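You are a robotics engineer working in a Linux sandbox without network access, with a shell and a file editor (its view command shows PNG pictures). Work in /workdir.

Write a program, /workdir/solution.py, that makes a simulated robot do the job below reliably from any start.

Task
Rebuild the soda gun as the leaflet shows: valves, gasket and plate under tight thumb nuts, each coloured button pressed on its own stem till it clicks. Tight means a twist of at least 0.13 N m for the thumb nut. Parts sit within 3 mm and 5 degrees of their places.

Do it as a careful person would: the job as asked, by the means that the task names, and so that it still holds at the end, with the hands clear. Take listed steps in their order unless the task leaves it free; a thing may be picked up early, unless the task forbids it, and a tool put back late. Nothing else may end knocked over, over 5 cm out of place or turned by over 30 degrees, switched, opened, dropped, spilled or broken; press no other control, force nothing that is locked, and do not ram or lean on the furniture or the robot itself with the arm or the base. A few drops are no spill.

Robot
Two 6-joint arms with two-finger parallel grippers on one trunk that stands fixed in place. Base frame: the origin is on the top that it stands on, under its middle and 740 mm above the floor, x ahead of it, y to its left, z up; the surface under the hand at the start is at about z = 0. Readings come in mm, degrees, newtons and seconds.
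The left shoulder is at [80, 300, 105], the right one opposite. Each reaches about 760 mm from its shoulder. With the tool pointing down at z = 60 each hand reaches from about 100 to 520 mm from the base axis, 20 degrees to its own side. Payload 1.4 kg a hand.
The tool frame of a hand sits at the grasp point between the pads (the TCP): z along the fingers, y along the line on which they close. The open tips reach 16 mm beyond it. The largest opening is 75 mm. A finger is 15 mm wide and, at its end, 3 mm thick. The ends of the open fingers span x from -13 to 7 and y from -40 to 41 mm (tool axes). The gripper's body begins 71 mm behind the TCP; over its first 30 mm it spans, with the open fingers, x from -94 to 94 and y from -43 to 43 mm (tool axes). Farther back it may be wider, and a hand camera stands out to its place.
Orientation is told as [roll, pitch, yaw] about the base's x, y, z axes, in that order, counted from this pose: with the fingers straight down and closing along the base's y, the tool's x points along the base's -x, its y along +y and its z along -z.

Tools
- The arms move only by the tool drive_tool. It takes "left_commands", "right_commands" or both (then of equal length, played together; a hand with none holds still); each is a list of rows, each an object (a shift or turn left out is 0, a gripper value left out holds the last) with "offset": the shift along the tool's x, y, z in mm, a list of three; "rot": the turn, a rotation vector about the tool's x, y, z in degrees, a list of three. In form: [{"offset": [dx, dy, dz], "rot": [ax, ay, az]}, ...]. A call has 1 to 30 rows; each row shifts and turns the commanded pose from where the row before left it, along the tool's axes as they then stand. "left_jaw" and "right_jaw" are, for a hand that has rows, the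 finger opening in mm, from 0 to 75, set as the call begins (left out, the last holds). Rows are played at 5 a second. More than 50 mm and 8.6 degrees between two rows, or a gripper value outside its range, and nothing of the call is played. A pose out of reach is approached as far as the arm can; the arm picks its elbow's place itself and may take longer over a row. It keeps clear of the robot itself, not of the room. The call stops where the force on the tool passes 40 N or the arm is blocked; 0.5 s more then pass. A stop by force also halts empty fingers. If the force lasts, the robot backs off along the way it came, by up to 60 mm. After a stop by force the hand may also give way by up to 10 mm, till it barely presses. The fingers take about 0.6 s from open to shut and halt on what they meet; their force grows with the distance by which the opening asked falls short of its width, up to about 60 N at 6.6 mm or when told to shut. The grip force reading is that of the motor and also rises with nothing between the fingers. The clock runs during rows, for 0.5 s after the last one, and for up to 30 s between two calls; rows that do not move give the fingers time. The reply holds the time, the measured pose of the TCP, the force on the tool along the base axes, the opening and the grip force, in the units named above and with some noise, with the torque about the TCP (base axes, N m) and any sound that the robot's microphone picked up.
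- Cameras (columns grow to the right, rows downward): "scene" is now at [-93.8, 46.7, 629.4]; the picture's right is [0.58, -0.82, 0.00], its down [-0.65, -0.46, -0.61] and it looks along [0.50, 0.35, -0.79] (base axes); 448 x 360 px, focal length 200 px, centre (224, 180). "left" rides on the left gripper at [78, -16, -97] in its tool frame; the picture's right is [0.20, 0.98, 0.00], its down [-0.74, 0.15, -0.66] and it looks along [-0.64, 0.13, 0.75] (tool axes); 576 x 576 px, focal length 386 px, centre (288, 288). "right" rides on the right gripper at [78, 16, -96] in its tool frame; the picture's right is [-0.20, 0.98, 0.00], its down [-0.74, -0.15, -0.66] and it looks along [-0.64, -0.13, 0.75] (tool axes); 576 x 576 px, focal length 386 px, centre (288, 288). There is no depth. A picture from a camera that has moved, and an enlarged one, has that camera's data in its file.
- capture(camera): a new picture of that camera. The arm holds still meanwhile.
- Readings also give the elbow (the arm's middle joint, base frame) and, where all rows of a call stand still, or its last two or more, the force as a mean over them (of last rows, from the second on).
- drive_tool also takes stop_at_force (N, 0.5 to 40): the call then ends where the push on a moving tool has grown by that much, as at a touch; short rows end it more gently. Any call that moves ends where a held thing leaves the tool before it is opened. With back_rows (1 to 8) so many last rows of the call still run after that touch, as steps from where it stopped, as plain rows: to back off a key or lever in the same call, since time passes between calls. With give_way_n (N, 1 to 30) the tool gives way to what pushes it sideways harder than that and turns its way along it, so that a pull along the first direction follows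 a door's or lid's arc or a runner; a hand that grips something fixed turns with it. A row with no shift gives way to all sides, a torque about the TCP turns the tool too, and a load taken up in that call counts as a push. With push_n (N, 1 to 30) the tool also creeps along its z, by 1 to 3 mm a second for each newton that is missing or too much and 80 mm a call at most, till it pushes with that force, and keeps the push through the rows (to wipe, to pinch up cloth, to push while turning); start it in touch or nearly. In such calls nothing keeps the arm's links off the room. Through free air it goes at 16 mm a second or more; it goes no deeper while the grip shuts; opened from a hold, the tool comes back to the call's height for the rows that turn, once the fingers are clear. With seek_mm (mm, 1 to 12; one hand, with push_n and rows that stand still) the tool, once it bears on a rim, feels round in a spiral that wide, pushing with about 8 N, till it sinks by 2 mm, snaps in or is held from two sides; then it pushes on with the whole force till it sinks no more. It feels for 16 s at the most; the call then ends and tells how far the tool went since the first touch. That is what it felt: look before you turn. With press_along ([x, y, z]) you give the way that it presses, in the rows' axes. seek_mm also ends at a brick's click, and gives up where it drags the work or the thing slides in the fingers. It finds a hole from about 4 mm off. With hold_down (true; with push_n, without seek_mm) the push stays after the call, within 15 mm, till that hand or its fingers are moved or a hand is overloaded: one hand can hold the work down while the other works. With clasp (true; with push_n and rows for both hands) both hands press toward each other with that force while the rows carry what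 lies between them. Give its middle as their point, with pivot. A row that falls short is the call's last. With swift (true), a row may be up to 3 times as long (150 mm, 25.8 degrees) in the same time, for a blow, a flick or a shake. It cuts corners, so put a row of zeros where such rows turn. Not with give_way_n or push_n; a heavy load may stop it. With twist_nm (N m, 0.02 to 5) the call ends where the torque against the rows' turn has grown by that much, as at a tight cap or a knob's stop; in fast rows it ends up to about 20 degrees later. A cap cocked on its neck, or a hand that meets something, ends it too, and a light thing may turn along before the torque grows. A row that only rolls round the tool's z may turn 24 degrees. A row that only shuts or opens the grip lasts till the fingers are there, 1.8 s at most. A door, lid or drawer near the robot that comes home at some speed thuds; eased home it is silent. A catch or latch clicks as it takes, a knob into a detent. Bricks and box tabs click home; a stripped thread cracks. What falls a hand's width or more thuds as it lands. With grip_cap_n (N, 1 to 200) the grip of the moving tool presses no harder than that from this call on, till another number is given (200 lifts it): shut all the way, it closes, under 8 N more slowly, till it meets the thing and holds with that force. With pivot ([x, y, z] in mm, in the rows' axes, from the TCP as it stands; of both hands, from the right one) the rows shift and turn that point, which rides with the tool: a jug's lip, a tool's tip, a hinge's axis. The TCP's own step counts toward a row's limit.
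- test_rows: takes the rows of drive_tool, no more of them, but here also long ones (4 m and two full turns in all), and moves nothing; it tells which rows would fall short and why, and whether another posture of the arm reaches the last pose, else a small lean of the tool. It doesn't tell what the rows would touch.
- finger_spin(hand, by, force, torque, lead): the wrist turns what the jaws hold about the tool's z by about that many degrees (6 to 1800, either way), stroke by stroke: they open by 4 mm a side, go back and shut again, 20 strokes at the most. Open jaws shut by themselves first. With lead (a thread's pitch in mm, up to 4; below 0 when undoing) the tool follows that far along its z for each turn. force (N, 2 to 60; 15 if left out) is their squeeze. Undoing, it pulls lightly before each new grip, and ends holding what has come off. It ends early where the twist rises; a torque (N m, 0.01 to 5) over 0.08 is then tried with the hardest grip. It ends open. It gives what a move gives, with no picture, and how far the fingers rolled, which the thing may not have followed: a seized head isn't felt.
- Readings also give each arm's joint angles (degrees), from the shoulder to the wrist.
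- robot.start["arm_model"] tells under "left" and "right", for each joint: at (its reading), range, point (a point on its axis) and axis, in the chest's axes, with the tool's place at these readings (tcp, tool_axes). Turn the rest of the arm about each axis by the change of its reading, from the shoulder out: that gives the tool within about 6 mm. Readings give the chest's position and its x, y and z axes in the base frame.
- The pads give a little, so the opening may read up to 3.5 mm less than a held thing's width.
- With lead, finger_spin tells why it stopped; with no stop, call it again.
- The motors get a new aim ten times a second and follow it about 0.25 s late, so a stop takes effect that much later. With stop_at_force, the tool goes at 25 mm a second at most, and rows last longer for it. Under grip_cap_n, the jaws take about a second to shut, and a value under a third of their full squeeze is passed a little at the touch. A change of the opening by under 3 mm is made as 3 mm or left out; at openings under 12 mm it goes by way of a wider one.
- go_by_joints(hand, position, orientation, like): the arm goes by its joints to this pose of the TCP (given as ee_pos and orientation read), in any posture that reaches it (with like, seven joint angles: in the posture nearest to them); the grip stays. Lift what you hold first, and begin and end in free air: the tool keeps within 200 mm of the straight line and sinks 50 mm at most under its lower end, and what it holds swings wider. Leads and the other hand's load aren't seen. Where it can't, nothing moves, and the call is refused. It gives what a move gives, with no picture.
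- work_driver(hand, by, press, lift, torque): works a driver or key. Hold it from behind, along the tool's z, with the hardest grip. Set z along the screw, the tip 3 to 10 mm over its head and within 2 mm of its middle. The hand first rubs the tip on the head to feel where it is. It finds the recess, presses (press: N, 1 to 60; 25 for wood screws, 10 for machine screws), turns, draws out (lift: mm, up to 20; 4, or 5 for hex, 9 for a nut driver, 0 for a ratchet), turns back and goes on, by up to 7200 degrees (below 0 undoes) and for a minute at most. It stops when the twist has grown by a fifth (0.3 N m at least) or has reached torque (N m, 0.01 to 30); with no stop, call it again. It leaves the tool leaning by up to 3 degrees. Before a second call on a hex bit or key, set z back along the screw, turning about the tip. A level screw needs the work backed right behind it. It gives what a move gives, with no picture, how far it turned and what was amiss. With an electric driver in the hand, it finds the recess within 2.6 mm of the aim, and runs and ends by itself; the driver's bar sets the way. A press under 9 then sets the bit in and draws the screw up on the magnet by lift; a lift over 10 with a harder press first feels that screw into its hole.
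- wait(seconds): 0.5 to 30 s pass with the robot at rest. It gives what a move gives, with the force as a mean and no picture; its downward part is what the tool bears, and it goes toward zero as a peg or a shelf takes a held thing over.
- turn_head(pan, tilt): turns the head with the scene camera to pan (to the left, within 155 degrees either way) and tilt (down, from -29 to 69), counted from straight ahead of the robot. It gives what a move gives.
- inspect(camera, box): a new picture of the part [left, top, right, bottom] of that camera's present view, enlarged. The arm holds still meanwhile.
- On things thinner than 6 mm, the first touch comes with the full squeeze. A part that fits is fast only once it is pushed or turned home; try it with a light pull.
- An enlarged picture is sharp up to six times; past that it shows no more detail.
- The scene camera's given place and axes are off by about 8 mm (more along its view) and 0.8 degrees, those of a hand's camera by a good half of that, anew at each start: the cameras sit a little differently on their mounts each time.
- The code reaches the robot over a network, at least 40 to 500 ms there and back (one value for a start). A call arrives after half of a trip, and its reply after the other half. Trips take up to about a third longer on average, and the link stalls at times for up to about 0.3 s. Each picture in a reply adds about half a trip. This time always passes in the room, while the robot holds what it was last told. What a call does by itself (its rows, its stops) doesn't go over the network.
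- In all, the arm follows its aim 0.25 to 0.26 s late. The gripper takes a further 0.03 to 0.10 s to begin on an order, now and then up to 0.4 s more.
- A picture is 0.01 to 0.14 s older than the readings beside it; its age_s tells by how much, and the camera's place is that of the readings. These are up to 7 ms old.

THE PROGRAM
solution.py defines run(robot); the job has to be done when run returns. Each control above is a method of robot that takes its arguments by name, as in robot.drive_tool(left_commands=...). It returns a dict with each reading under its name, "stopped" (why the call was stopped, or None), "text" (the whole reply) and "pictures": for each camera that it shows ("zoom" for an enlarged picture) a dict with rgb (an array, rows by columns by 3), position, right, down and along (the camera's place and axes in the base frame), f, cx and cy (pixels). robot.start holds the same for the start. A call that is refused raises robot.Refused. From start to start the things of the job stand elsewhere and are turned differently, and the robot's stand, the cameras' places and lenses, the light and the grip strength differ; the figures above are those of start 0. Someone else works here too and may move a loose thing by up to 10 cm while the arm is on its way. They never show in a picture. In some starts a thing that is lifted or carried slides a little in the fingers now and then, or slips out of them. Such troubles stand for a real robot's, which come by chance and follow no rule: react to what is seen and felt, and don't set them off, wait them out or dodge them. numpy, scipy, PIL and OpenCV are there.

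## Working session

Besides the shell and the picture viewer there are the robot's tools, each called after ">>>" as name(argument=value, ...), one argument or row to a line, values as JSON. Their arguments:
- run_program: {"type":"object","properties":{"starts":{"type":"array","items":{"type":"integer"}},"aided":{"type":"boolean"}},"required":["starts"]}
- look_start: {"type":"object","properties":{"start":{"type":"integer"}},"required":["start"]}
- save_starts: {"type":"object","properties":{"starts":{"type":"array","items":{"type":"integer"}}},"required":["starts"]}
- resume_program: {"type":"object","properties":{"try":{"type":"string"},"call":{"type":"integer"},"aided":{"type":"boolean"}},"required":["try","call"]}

Start 0 reads:
time: 0.0
left_ee_pos: [396.0, 297.1, 109.9]
left_orientation: [-0.1, 1.6, 0.0]
left_ft_force: [0.8, 0.4, -0.9]
left_wrist_torque: [0.04, -0.01, -0.02]
left_opening: 75.0
left_gripper_force: 0.1
left_joint angles: [0.4, 25.8, 0.0, 76.6, 79.3, 89.8, 0.4]
left_elbow: [195.0, 299.0, 343.0]
right_ee_pos: [397.3, -296.8, 118.2]
right_orientation: [0.2, 2.1, 0.1]
right_ft_force: [-0.8, 0.3, 0.0]
right_wrist_torque: [0.0, -0.04, 0.0]
right_opening: 75.0
right_gripper_force: 0.1
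right_joint angles: [0.4, 26.6, 0.0, 73.6, 81.9, 89.7, 0.3]
right_elbow: [197.9, -299.0, 341.0]
chest position: [-0.0, -0.1, 104.9]
chest axes: [[1.0, 0.0, 0.0], [0.0, 1.0, 0.0], [0.0, 0.0, 1.0]]
head pan, tilt: [35.2, 52.5]
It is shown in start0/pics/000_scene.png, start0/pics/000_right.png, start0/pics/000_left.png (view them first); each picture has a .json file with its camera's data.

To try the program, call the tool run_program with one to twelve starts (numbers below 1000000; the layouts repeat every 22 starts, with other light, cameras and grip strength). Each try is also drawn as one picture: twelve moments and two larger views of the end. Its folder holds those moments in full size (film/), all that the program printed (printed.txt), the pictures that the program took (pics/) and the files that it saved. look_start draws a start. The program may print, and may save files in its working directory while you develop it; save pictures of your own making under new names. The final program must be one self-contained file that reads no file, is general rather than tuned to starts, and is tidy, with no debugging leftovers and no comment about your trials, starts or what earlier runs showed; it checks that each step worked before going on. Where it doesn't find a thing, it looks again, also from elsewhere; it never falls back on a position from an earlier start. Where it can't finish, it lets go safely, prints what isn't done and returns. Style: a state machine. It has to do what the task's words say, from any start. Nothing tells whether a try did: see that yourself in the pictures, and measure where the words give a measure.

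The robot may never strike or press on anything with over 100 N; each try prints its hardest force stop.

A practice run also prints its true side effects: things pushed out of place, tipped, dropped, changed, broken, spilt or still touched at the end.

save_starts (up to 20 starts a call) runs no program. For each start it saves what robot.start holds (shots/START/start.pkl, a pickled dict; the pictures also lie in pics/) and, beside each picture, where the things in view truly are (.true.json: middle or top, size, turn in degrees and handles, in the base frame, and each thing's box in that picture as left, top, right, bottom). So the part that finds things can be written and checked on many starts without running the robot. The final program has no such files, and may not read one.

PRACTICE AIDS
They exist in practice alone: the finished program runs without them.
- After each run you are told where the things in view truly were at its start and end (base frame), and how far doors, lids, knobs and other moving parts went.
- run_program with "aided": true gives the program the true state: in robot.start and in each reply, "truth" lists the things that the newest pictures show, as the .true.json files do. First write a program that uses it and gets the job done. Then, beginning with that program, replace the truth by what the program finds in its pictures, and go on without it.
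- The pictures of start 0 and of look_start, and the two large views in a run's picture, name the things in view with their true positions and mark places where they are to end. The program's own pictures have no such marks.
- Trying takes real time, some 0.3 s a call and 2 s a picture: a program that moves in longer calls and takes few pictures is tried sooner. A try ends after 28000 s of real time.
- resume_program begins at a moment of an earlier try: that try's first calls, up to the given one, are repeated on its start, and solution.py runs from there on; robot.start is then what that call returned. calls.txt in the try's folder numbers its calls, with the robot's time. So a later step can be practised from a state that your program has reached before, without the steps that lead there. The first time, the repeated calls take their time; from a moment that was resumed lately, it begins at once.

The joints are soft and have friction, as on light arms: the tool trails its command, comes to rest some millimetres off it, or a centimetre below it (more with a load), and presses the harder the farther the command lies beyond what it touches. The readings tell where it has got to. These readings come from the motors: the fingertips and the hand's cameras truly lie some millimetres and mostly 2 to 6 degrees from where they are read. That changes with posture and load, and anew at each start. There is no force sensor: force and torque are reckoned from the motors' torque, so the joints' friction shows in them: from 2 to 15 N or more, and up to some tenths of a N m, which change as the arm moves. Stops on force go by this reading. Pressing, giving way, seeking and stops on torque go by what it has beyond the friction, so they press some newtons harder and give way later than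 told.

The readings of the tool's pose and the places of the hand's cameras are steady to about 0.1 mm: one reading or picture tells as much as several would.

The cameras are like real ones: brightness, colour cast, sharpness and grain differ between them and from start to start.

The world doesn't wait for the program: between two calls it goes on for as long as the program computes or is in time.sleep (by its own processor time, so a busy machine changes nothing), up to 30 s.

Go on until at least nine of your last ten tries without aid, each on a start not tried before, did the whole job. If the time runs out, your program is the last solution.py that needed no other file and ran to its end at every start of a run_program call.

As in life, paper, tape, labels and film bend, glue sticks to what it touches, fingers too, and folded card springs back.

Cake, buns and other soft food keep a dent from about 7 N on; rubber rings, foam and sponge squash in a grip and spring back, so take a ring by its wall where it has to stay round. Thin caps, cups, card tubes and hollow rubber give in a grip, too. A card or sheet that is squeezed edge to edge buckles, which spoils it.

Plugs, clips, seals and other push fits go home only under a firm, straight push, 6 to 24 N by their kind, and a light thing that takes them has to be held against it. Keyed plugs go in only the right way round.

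```bash
cd /workdir; ls -laR . | head -50; cat start0/pics/*.json; nproc; free -g; python3 --version
```

```text
.:
total 16
drwxr-xr-x  4 agent agent 4096 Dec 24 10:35 .
drwxr-xr-x 22 root  root  4096 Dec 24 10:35 ..
drwxr-xr-x  2 agent agent 4096 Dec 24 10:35 pics
drwxr-xr-x  3 agent agent 4096 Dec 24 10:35 start0

./pics:
total 8
drwxr-xr-x 2 agent agent 4096 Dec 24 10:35 .
drwxr-xr-x 4 agent agent 4096 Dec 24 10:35 ..

./start0:
total 12
drwxr-xr-x 3 agent agent 4096 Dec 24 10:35 .
drwxr-xr-x 4 agent agent 4096 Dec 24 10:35 ..
drwxr-xr-x 2 agent agent 4096 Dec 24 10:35 pics

./start0/pics:
total 1096
drwxr-xr-x 2 agent agent   4096 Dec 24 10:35 .
drwxr-xr-x 3 agent agent   4096 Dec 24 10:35 ..
-rw-r--r-- 1 agent agent    194 Jan  1  1970 000_left.json
-rw-r--r-- 1 agent agent 412091 Jan  1  1970 000_left.png
-rw-r--r-- 1 agent agent    198 Jan  1  1970 000_right.json
-rw-r--r-- 1 agent agent 450824 Jan  1  1970 000_right.png
-rw-r--r-- 1 agent agent    193 Jan  1  1970 000_scene.json
-rw-r--r-- 1 agent agent 231372 Jan  1  1970 000_scene.png
{"position": [320.6, 281.0, 208.5], "right": [-0.2017, 0.9795, 0.003], "down": [0.7577, 0.1542, 0.6342], "along": [0.6206, 0.1302, -0.7732], "f": 385.7, "cx": 288.0, "cy": 288.0, "age_s": 0.042}{"position": [322.4, -280.8, 217.2], "right": [0.2026, 0.9792, -0.0041], "down": [0.7627, -0.1553, 0.6279], "along": [0.6143, -0.1303, -0.7783], "f": 385.7, "cx": 288.0, "cy": 288.0, "age_s": 0.026}{"position": [-93.8, 46.7, 629.4], "right": [0.5767, -0.8169, 0.0], "down": [-0.6484, -0.4577, -0.6084], "along": [0.497, 0.3509, -0.7937], "f": 199.6, "cx": 224.0, "cy": 180.0, "age_s": 0.045}2
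               total        used        free      shared  buff/cache   available
Mem:               3           0           3           0           0           3
Swap:              0           0           0
Python 3.13.15
```

View /workdir/start0/pics/000_scene.png

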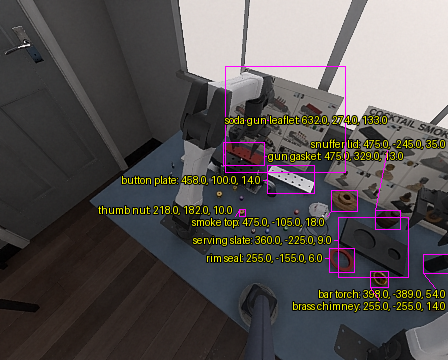

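View /workdir/start0/pics/000_right.png

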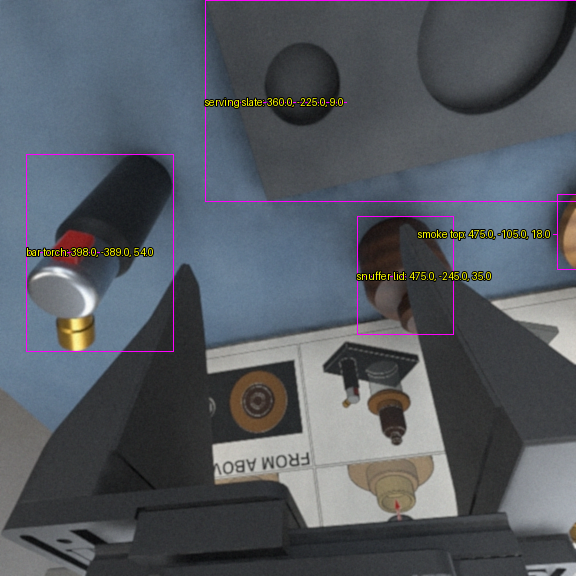

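View /workdir/start0/pics/000_left.png

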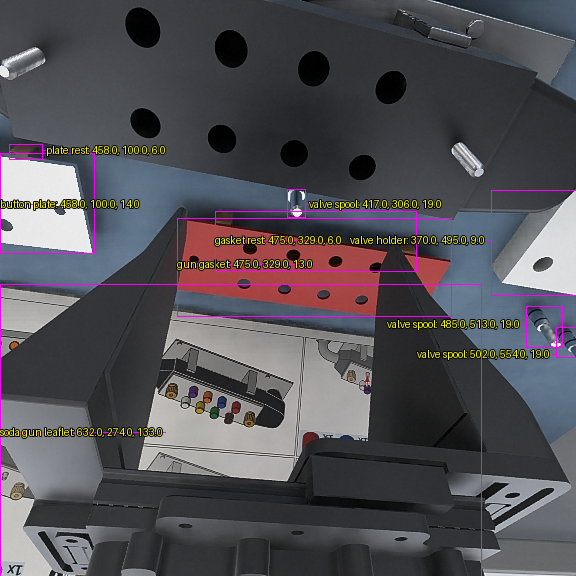

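>>> save_starts(
  starts=[0,1,2,3,4,5,6,7,8,9,10,11,12,13,14,15,16,17,18,19],
)

```text
shots/0: start.pkl, pics/000_scene.true.json, pics/000_right.true.json, pics/000_left.true.json
shots/1: start.pkl, pics/000_scene.true.json, pics/000_right.true.json, pics/000_left.true.json
shots/2: start.pkl, pics/000_scene.true.json, pics/000_right.true.json, pics/000_left.true.json
shots/3: start.pkl, pics/000_scene.true.json, pics/000_right.true.json, pics/000_left.true.json
shots/4: start.pkl, pics/000_scene.true.json, pics/000_right.true.json, pics/000_left.true.json
shots/5: start.pkl, pics/000_scene.true.json, pics/000_right.true.json, pics/000_left.true.json
shots/6: start.pkl, pics/000_scene.true.json, pics/000_right.true.json, pics/000_left.true.json
shots/7: start.pkl, pics/000_scene.true.json, pics/000_right.true.json, pics/000_left.true.json
shots/8: start.pkl, pics/000_scene.true.json, pics/000_right.true.json, pics/000_left.true.json
shots/9: start.pkl, pics/000_scene.true.json, pics/000_right.true.json, pics/000_left.true.json
shots/10: start.pkl, pics/000_scene.true.json, pics/000_right.true.json, pics/000_left.true.json
shots/11: start.pkl, pics/000_scene.true.json, pics/000_right.true.json, pics/000_left.true.json
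shots/12: start.pkl, pics/000_scene.true.json, pics/000_right.true.json, pics/000_left.true.json
shots/13: start.pkl, pics/000_scene.true.json, pics/000_right.true.json, pics/000_left.true.json
shots/14: start.pkl, pics/000_scene.true.json, pics/000_right.true.json, pics/000_left.true.json
shots/15: start.pkl, pics/000_scene.true.json, pics/000_right.true.json, pics/000_left.true.json
shots/16: start.pkl, pics/000_scene.true.json, pics/000_right.true.json, pics/000_left.true.json
shots/17: start.pkl, pics/000_scene.true.json, pics/000_right.true.json, pics/000_left.true.json
shots/18: start.pkl, pics/000_scene.true.json, pics/000_right.true.json, pics/000_left.true.json
shots/19: start.pkl, pics/000_scene.true.json, pics/000_right.true.json, pics/000_left.true.json
```

>>> look_start(
  start=1,
)

```text
time: 0.0
left_ee_pos: [398.1, 296.0, 109.4]
left_orientation: [-0.3, 1.2, 0.0]
left_ft_force: [-0.8, -0.3, -1.3]
left_wrist_torque: [-0.01, -0.02, 0.0]
left_opening: 75.0
left_gripper_force: 0.2
left_joint angles: [0.4, 25.9, 0.0, 76.5, 78.9, 89.7, 0.4]
left_elbow: [195.0, 299.1, 343.0]
right_ee_pos: [396.5, -296.7, 118.7]
right_orientation: [0.3, 2.2, -0.1]
right_ft_force: [-0.8, 0.1, -0.1]
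right_wrist_torque: [0.01, -0.01, 0.0]
right_opening: 75.0
right_gripper_force: 0.0
right_joint angles: [0.4, 26.5, 0.0, 73.6, 82.1, 89.7, 0.4]
right_elbow: [198.0, -299.2, 341.0]
chest position: [-0.1, -0.1, 104.9]
chest axes: [[1.0, 0.0, 0.0], [0.0, 1.0, 0.0], [0.0, 0.0, 1.0]]
head pan, tilt: [26.2, 48.6]
pictures: runs/002_start1/pics/000_scene.png, runs/002_start1/pics/000_right.png, runs/002_start1/pics/000_left.png
```

```bash
cd /workdir; for f in shots/0/pics/*.true.json; do echo $f; python3 -c "
import json,sys
d=json.load(open('$f'))
for t in d: print(t)
"; done; python3 -c "
import pickle
d=pickle.load(open('shots/0/start.pkl','rb'))
for k,v in d.items():
    if k!='pictures': print(k,':',v)
print({k:(v if k!='rgb' else v.shape) for k,v in d['pictures']['left'].items()})
"; pip list 2>/dev/null
```

```text
shots/0/pics/000_left.true.json
time_s
things
shots/0/pics/000_right.true.json
time_s
things
shots/0/pics/000_scene.true.json
time_s
things
stopped : None
text : time: 0.0
left_ee_pos: [396.0, 297.1, 109.9]
left_orientation: [-0.1, 1.6, 0.0]
left_ft_force: [0.8, 0.4, -0.9]
left_wrist_torque: [0.04, -0.01, -0.02]
left_opening: 75.0
left_gripper_force: 0.1
left_joint angles: [0.4, 25.8, 0.0, 76.6, 79.3, 89.8, 0.4]
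left_elbow: [195.0, 299.0, 343.0]
right_ee_pos: [397.3, -296.8, 118.2]
right_orientation: [0.2, 2.1, 0.1]
right_ft_force: [-0.8, 0.3, 0.0]
right_wrist_torque: [0.0, -0.04, 0.0]
right_opening: 75.0
right_gripper_force: 0.1
right_joint angles: [0.4, 26.6, 0.0, 73.6, 81.9, 89.7, 0.3]
right_elbow: [197.9, -299.0, 341.0]
chest position: [-0.0, -0.1, 104.9]
chest axes: [[1.0, 0.0, 0.0], [0.0, 1.0, 0.0], [0.0, 0.0, 1.0]]
head pan, tilt: [35.2, 52.5]
time : 0.0
left_ee_pos : [396.0, 297.1, 109.9]
left_orientation : [-0.1, 1.6, 0.0]
left_ft_force : [0.8, 0.4, -0.9]
left_wrist_torque : [0.04, -0.01, -0.02]
left_opening : 75.0
left_gripper_force : 0.1
left_joint angles : [0.4, 25.8, 0.0, 76.6, 79.3, 89.8, 0.4]
left_elbow : [195.0, 299.0, 343.0]
right_ee_pos : [397.3, -296.8, 118.2]
right_orientation : [0.2, 2.1, 0.1]
right_ft_force : [-0.8, 0.3, 0.0]
right_wrist_torque : [0.0, -0.04, 0.0]
right_opening : 75.0
right_gripper_force : 0.1
right_joint angles : [0.4, 26.6, 0.0, 73.6, 81.9, 89.7, 0.3]
right_elbow : [197.9, -299.0, 341.0]
chest position : [-0.0, -0.1, 104.9]
chest axes : [[1.0, 0.0, 0.0], [0.0, 1.0, 0.0], [0.0, 0.0, 1.0]]
head pan, tilt : [35.2, 52.5]
arm_model : {'left': {'at': [0.39, 25.77, 0.0, 76.61, 79.25, 89.84, 0.37], 'range': [[-148.0, 173.0], [-88.0, 118.0], [0.0, 0.0], [2.0, 175.0], [-88.0, 88.0], [2.0, 178.0], [-118.0, 118.0]], 'point': [[60.0, 300.0, -40.9], [80.0, 299.8, 0.0], [80.0, 299.8, 0.0], [194.8, 299.1, 237.8], [446.9, 297.3, 243.9], [484.3, 297.1, 168.8], [443.8, 297.3, 134.6]], 'axis': [[0.0, 0.0, -1.0], [0.0068, 1.0, 0.0], [0.0, 0.0, 0.0], [0.0068, 1.0, 0.0], [0.0068, 1.0, 0.0], [0.9996, -0.0068, -0.0284], [0.0284, 0.0026, 0.9996]], 'slides': [False, False, False, False, False, False, False], 'tcp': [396.1, 297.0, 4.9], 'tool_axes': [[-0.9996, 0.0003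, 0.0284], [0.0002, 1.0, -0.0026], [-0.0284, -0.0026, -0.9996]]}, 'right': {'at': [0.39, 26.57, 0.0, 73.65, 81.88, 89.74, 0.33], 'range': [[-148.0, 173.0], [-88.0, 118.0], [0.0, 0.0], [2.0, 175.0], [-88.0, 88.0], [2.0, 178.0], [-118.0, 118.0]], 'point': [[60.0, -300.0, -40.9], [80.0, -299.8, 0.0], [80.0, -299.8, 0.0], [198.1, -299.0, 236.1], [449.9, -297.3, 251.7], [486.6, -297.1, 176.3], [445.8, -297.2, 142.5]], 'axis': [[0.0, 0.0, 1.0], [-0.0068, 1.0, 0.0], [0.0, 0.0, 0.0], [-0.0068, 1.0, 0.0], [-0.0068, 1.0, 0.0], [-0.9993, -0.0068, 0.0367], [-0.0367, 0.0042, -0.9993]], 'slides': [False, False, False, False, False, False, False], 'tcp': [397.1, -296.7, 13.2], 'tool_axes': [[-0.9993, -0.001, 0.0367], [-0.0009, 1.0, 0.0043], [-0.0367, 0.0042, -0.9993]]}}
{'position': array([320.6, 281. , 208.5]), 'right': array([-0.2017,  0.9795,  0.003 ]), 'down': array([0.7577, 0.1542, 0.6342]), 'along': array([ 0.6206,  0.1302, -0.7732]), 'f': 385.7, 'cx': 288.0, 'cy': 288.0, 'age_s': 0.042, 'rgb': (576, 576, 3)}
```

View /workdir/runs/002_start1/pics/000_scene.png

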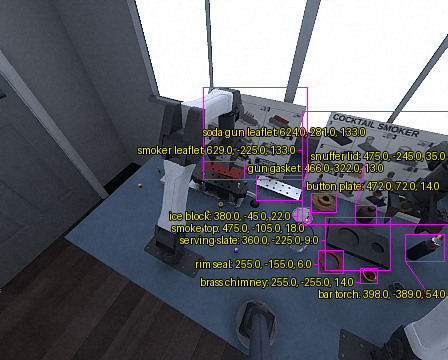

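View /workdir/runs/002_start1/pics/000_left.png

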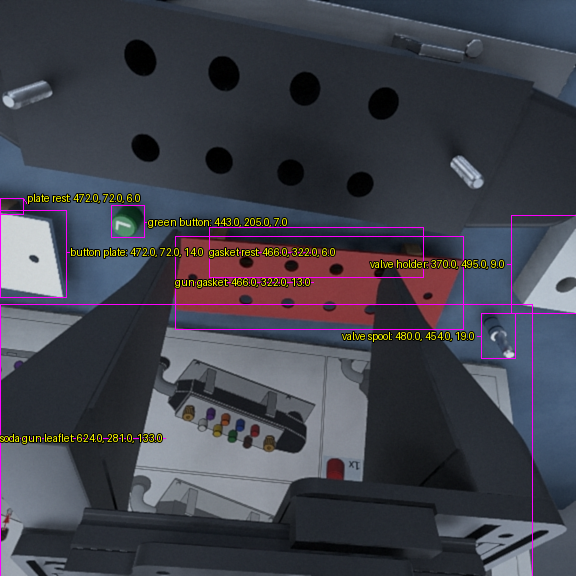

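```bash
cd /workdir; for f in shots/0/pics/*.true.json; do echo $f; python3 -c "
import json,sys
d=json.load(open('$f'))
for t in d['things']: print(t)
"; done; ls -R runs | head -30; python3 -c "import numpy,scipy,cv2,PIL; print(numpy.__version__,scipy.__version__,cv2.__version__,PIL.__version__)"; python3 -c "import matplotlib" ; python3 -c "import skimage"; python3 -c "import mujoco"; python3 -c "import torch"; which gcc
```

```text
shots/0/pics/000_left.true.json
{'name': 'valve spool', 'centre': [417.0, 306.0, 19.0], 'size': [10.0, 10.0, 37.0], 'yaw': 62.0, 'tilt': 0, 'foot_top_z': [0.0, 37.0], 'box': [287, 189, 305, 217]}
{'name': 'valve spool', 'centre': [502.0, 554.0, 19.0], 'size': [10.0, 10.0, 37.0], 'yaw': 111.0, 'tilt': 0, 'foot_top_z': [0.0, 37.0], 'box': [556, 327, 576, 357]}
{'name': 'valve spool', 'centre': [485.0, 513.0, 19.0], 'size': [10.0, 10.0, 37.0], 'yaw': -64.0, 'tilt': 0, 'foot_top_z': [0.0, 37.0], 'box': [526, 306, 562, 347]}
{'name': 'gun gasket', 'centre': [475.0, 329.0, 13.0], 'size': [178.0, 57.0, 2.0], 'yaw': -89.0, 'tilt': 0, 'foot_top_z': [12.0, 15.0], 'box': [177, 218, 451, 316]}
{'name': 'button plate', 'centre': [458.0, 100.0, 14.0], 'size': [178.0, 57.0, 4.0], 'yaw': -87.0, 'tilt': 0, 'foot_top_z': [12.0, 16.0], 'box': [0, 153, 94, 253]}
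{'name': 'thumb nut', 'centre': [218.0, 182.0, 10.0], 'size': [21.0, 21.0, 20.0], 'yaw': 172.0, 'tilt': 0, 'foot_top_z': [0.0, 20.0]}
{'name': 'bar torch', 'centre': [398.0, -389.0, 54.0], 'size': [50.0, 33.0, 108.0], 'yaw': -30.0, 'tilt': 0, 'foot_top_z': [0.0, 108.0]}
{'name': 'snuffer lid', 'centre': [475.0, -245.0, 35.0], 'size': [51.0, 51.0, 70.0], 'yaw': -90.0, 'tilt': 0, 'foot_top_z': [0.0, 70.0]}
{'name': 'serving slate', 'centre': [360.0, -225.0, 9.0], 'size': [180.0, 105.0, 18.0], 'yaw': -90.0, 'tilt': 0, 'foot_top_z': [0.0, 18.0]}
{'name': 'gasket rest', 'centre': [475.0, 329.0, 6.0], 'size': [130.0, 60.0, 12.0], 'yaw': -89.0, 'tilt': 0, 'foot_top_z': [0.0, 12.0], 'box': [215, 211, 416, 271]}
{'name': 'brass chimney', 'centre': [255.0, -255.0, 14.0], 'size': [38.0, 38.0, 28.0], 'yaw': -90.0, 'tilt': 0, 'foot_top_z': [0.0, 28.0]}
{'name': 'valve holder', 'centre': [370.0, 495.0, 9.0], 'size': [75.0, 165.0, 18.0], 'yaw': -90.0, 'tilt': 0, 'foot_top_z': [0.0, 18.0], 'box': [491, 190, 576, 295]}
{'name': 'rim seal', 'centre': [255.0, -155.0, 6.0], 'size': [69.0, 69.0, 11.0], 'yaw': -90.0, 'tilt': 0, 'foot_top_z': [0.0, 11.0]}
{'name': 'soda gun leaflet', 'centre': [632.0, 274.0, 133.0], 'size': [420.0, 193.0, 265.0], 'yaw': -90.0, 'tilt': 0, 'foot_top_z': [0.0, 265.0], 'box': [0, 284, 481, 576]}
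{'name': 'smoke top', 'centre': [475.0, -105.0, 18.0], 'size': [88.0, 88.0, 36.0], 'yaw': -90.0, 'tilt': 0, 'foot_top_z': [0.0, 36.0]}
{'name': 'plate rest', 'centre': [458.0, 100.0, 6.0], 'size': [130.0, 60.0, 12.0], 'yaw': -87.0, 'tilt': 0, 'foot_top_z': [0.0, 12.0], 'box': [9, 144, 42, 159]}
shots/0/pics/000_right.true.json
{'name': 'valve spool', 'centre': [417.0, 306.0, 19.0], 'size': [10.0, 10.0, 37.0], 'yaw': 62.0, 'tilt': 0, 'foot_top_z': [0.0, 37.0]}
{'name': 'valve spool', 'centre': [502.0, 554.0, 19.0], 'size': [10.0, 10.0, 37.0], 'yaw': 111.0, 'tilt': 0, 'foot_top_z': [0.0, 37.0]}
{'name': 'valve spool', 'centre': [485.0, 513.0, 19.0], 'size': [10.0, 10.0, 37.0], 'yaw': -64.0, 'tilt': 0, 'foot_top_z': [0.0, 37.0]}
{'name': 'gun gasket', 'centre': [475.0, 329.0, 13.0], 'size': [178.0, 57.0, 2.0], 'yaw': -89.0, 'tilt': 0, 'foot_top_z': [12.0, 15.0]}
{'name': 'button plate', 'centre': [458.0, 100.0, 14.0], 'size': [178.0, 57.0, 4.0], 'yaw': -87.0, 'tilt': 0, 'foot_top_z': [12.0, 16.0]}
{'name': 'thumb nut', 'centre': [218.0, 182.0, 10.0], 'size': [21.0, 21.0, 20.0], 'yaw': 172.0, 'tilt': 0, 'foot_top_z': [0.0, 20.0]}
{'name': 'bar torch', 'centre': [398.0, -389.0, 54.0], 'size': [50.0, 33.0, 108.0], 'yaw': -30.0, 'tilt': 0, 'foot_top_z': [0.0, 108.0], 'box': [26, 154, 173, 351]}
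{'name': 'snuffer lid', 'centre': [475.0, -245.0, 35.0], 'size': [51.0, 51.0, 70.0], 'yaw': -90.0, 'tilt': 0, 'foot_top_z': [0.0, 70.0], 'box': [357, 216, 453, 334]}
{'name': 'serving slate', 'centre': [360.0, -225.0, 9.0], 'size': [180.0, 105.0, 18.0], 'yaw': -90.0, 'tilt': 0, 'foot_top_z': [0.0, 18.0], 'box': [205, 0, 576, 201]}
{'name': 'gasket rest', 'centre': [475.0, 329.0, 6.0], 'size': [130.0, 60.0, 12.0], 'yaw': -89.0, 'tilt': 0, 'foot_top_z': [0.0, 12.0]}
{'name': 'brass chimney', 'centre': [255.0, -255.0, 14.0], 'size': [38.0, 38.0, 28.0], 'yaw': -90.0, 'tilt': 0, 'foot_top_z': [0.0, 28.0]}
{'name': 'valve holder', 'centre': [370.0, 495.0, 9.0], 'size': [75.0, 165.0, 18.0], 'yaw': -90.0, 'tilt': 0, 'foot_top_z': [0.0, 18.0]}
{'name': 'rim seal', 'centre': [255.0, -155.0, 6.0], 'size': [69.0, 69.0, 11.0], 'yaw': -90.0, 'tilt': 0, 'foot_top_z': [0.0, 11.0]}
{'name': 'soda gun leaflet', 'centre': [632.0, 274.0, 133.0], 'size': [420.0, 193.0, 265.0], 'yaw': -90.0, 'tilt': 0, 'foot_top_z': [0.0, 265.0]}
{'name': 'smoke top', 'centre': [475.0, -105.0, 18.0], 'size': [88.0, 88.0, 36.0], 'yaw': -90.0, 'tilt': 0, 'foot_top_z': [0.0, 36.0], 'box': [557, 194, 576, 269]}
{'name': 'plate rest', 'centre': [458.0, 100.0, 6.0], 'size': [130.0, 60.0, 12.0], 'yaw': -87.0, 'tilt': 0, 'foot_top_z': [0.0, 12.0]}
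shots/0/pics/000_scene.true.json
{'name': 'valve spool', 'centre': [417.0, 306.0, 19.0], 'size': [10.0, 10.0, 37.0], 'yaw': 62.0, 'tilt': 0, 'foot_top_z': [0.0, 37.0]}
{'name': 'valve spool', 'centre': [502.0, 554.0, 19.0], 'size': [10.0, 10.0, 37.0], 'yaw': 111.0, 'tilt': 0, 'foot_top_z': [0.0, 37.0]}
{'name': 'valve spool', 'centre': [485.0, 513.0, 19.0], 'size': [10.0, 10.0, 37.0], 'yaw': -64.0, 'tilt': 0, 'foot_top_z': [0.0, 37.0]}
{'name': 'gun gasket', 'centre': [475.0, 329.0, 13.0], 'size': [178.0, 57.0, 2.0], 'yaw': -89.0, 'tilt': 0, 'foot_top_z': [12.0, 15.0], 'box': [223, 142, 264, 165]}
{'name': 'button plate', 'centre': [458.0, 100.0, 14.0], 'size': [178.0, 57.0, 4.0], 'yaw': -87.0, 'tilt': 0, 'foot_top_z': [12.0, 16.0], 'box': [267, 165, 314, 193]}
{'name': 'thumb nut', 'centre': [218.0, 182.0, 10.0], 'size': [21.0, 21.0, 20.0], 'yaw': 172.0, 'tilt': 0, 'foot_top_z': [0.0, 20.0], 'box': [239, 209, 245, 216]}
{'name': 'bar torch', 'centre': [398.0, -389.0, 54.0], 'size': [50.0, 33.0, 108.0], 'yaw': -30.0, 'tilt': 0, 'foot_top_z': [0.0, 108.0], 'box': [423, 254, 448, 273]}
{'name': 'snuffer lid', 'centre': [475.0, -245.0, 35.0], 'size': [51.0, 51.0, 70.0], 'yaw': -90.0, 'tilt': 0, 'foot_top_z': [0.0, 70.0], 'box': [375, 210, 400, 229]}
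{'name': 'serving slate', 'centre': [360.0, -225.0, 9.0], 'size': [180.0, 105.0, 18.0], 'yaw': -90.0, 'tilt': 0, 'foot_top_z': [0.0, 18.0], 'box': [338, 217, 408, 277]}
{'name': 'gasket rest', 'centre': [475.0, 329.0, 6.0], 'size': [130.0, 60.0, 12.0], 'yaw': -89.0, 'tilt': 0, 'foot_top_z': [0.0, 12.0]}
{'name': 'brass chimney', 'centre': [255.0, -255.0, 14.0], 'size': [38.0, 38.0, 28.0], 'yaw': -90.0, 'tilt': 0, 'foot_top_z': [0.0, 28.0], 'box': [370, 271, 388, 287]}
{'name': 'valve holder', 'centre': [370.0, 495.0, 9.0], 'size': [75.0, 165.0, 18.0], 'yaw': -90.0, 'tilt': 0, 'foot_top_z': [0.0, 18.0]}
{'name': 'rim seal', 'centre': [255.0, -155.0, 6.0], 'size': [69.0, 69.0, 11.0], 'yaw': -90.0, 'tilt': 0, 'foot_top_z': [0.0, 11.0], 'box': [329, 248, 354, 272]}
{'name': 'soda gun leaflet', 'centre': [632.0, 274.0, 133.0], 'size': [420.0, 193.0, 265.0], 'yaw': -90.0, 'tilt': 0, 'foot_top_z': [0.0, 265.0], 'box': [225, 66, 345, 172]}
{'name': 'smoke top', 'centre': [475.0, -105.0, 18.0], 'size': [88.0, 88.0, 36.0], 'yaw': -90.0, 'tilt': 0, 'foot_top_z': [0.0, 36.0], 'box': [331, 190, 357, 211]}
{'name': 'plate rest', 'centre': [458.0, 100.0, 6.0], 'size': [130.0, 60.0, 12.0], 'yaw': -87.0, 'tilt': 0, 'foot_top_z': [0.0, 12.0]}
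runs:
002_start1

runs/002_start1:
pics

runs/002_start1/pics:
000_left.json
000_left.png
000_right.json
000_right.png
000_scene.json
000_scene.png
2.3.5 1.16.1 4.12.0 12.3.0Traceback (most recent call last):
  File "<string>", line 1, in <module>
    import matplotlib
ModuleNotFoundError: No module named 'matplotlib'
Traceback (most recent call last):
  File "<string>", line 1, in <module>
    import skimage
ModuleNotFoundError: No module named 'skimage'
Traceback (most recent call last):
  File "<string>", line 1, in <module>
    import torch
ModuleNotFoundError: No module named 'torch'
which: no gcc in (/usr/local/sbin:/usr/local/bin:/usr/sbin:/usr/bin:/sbin:/bin)
```

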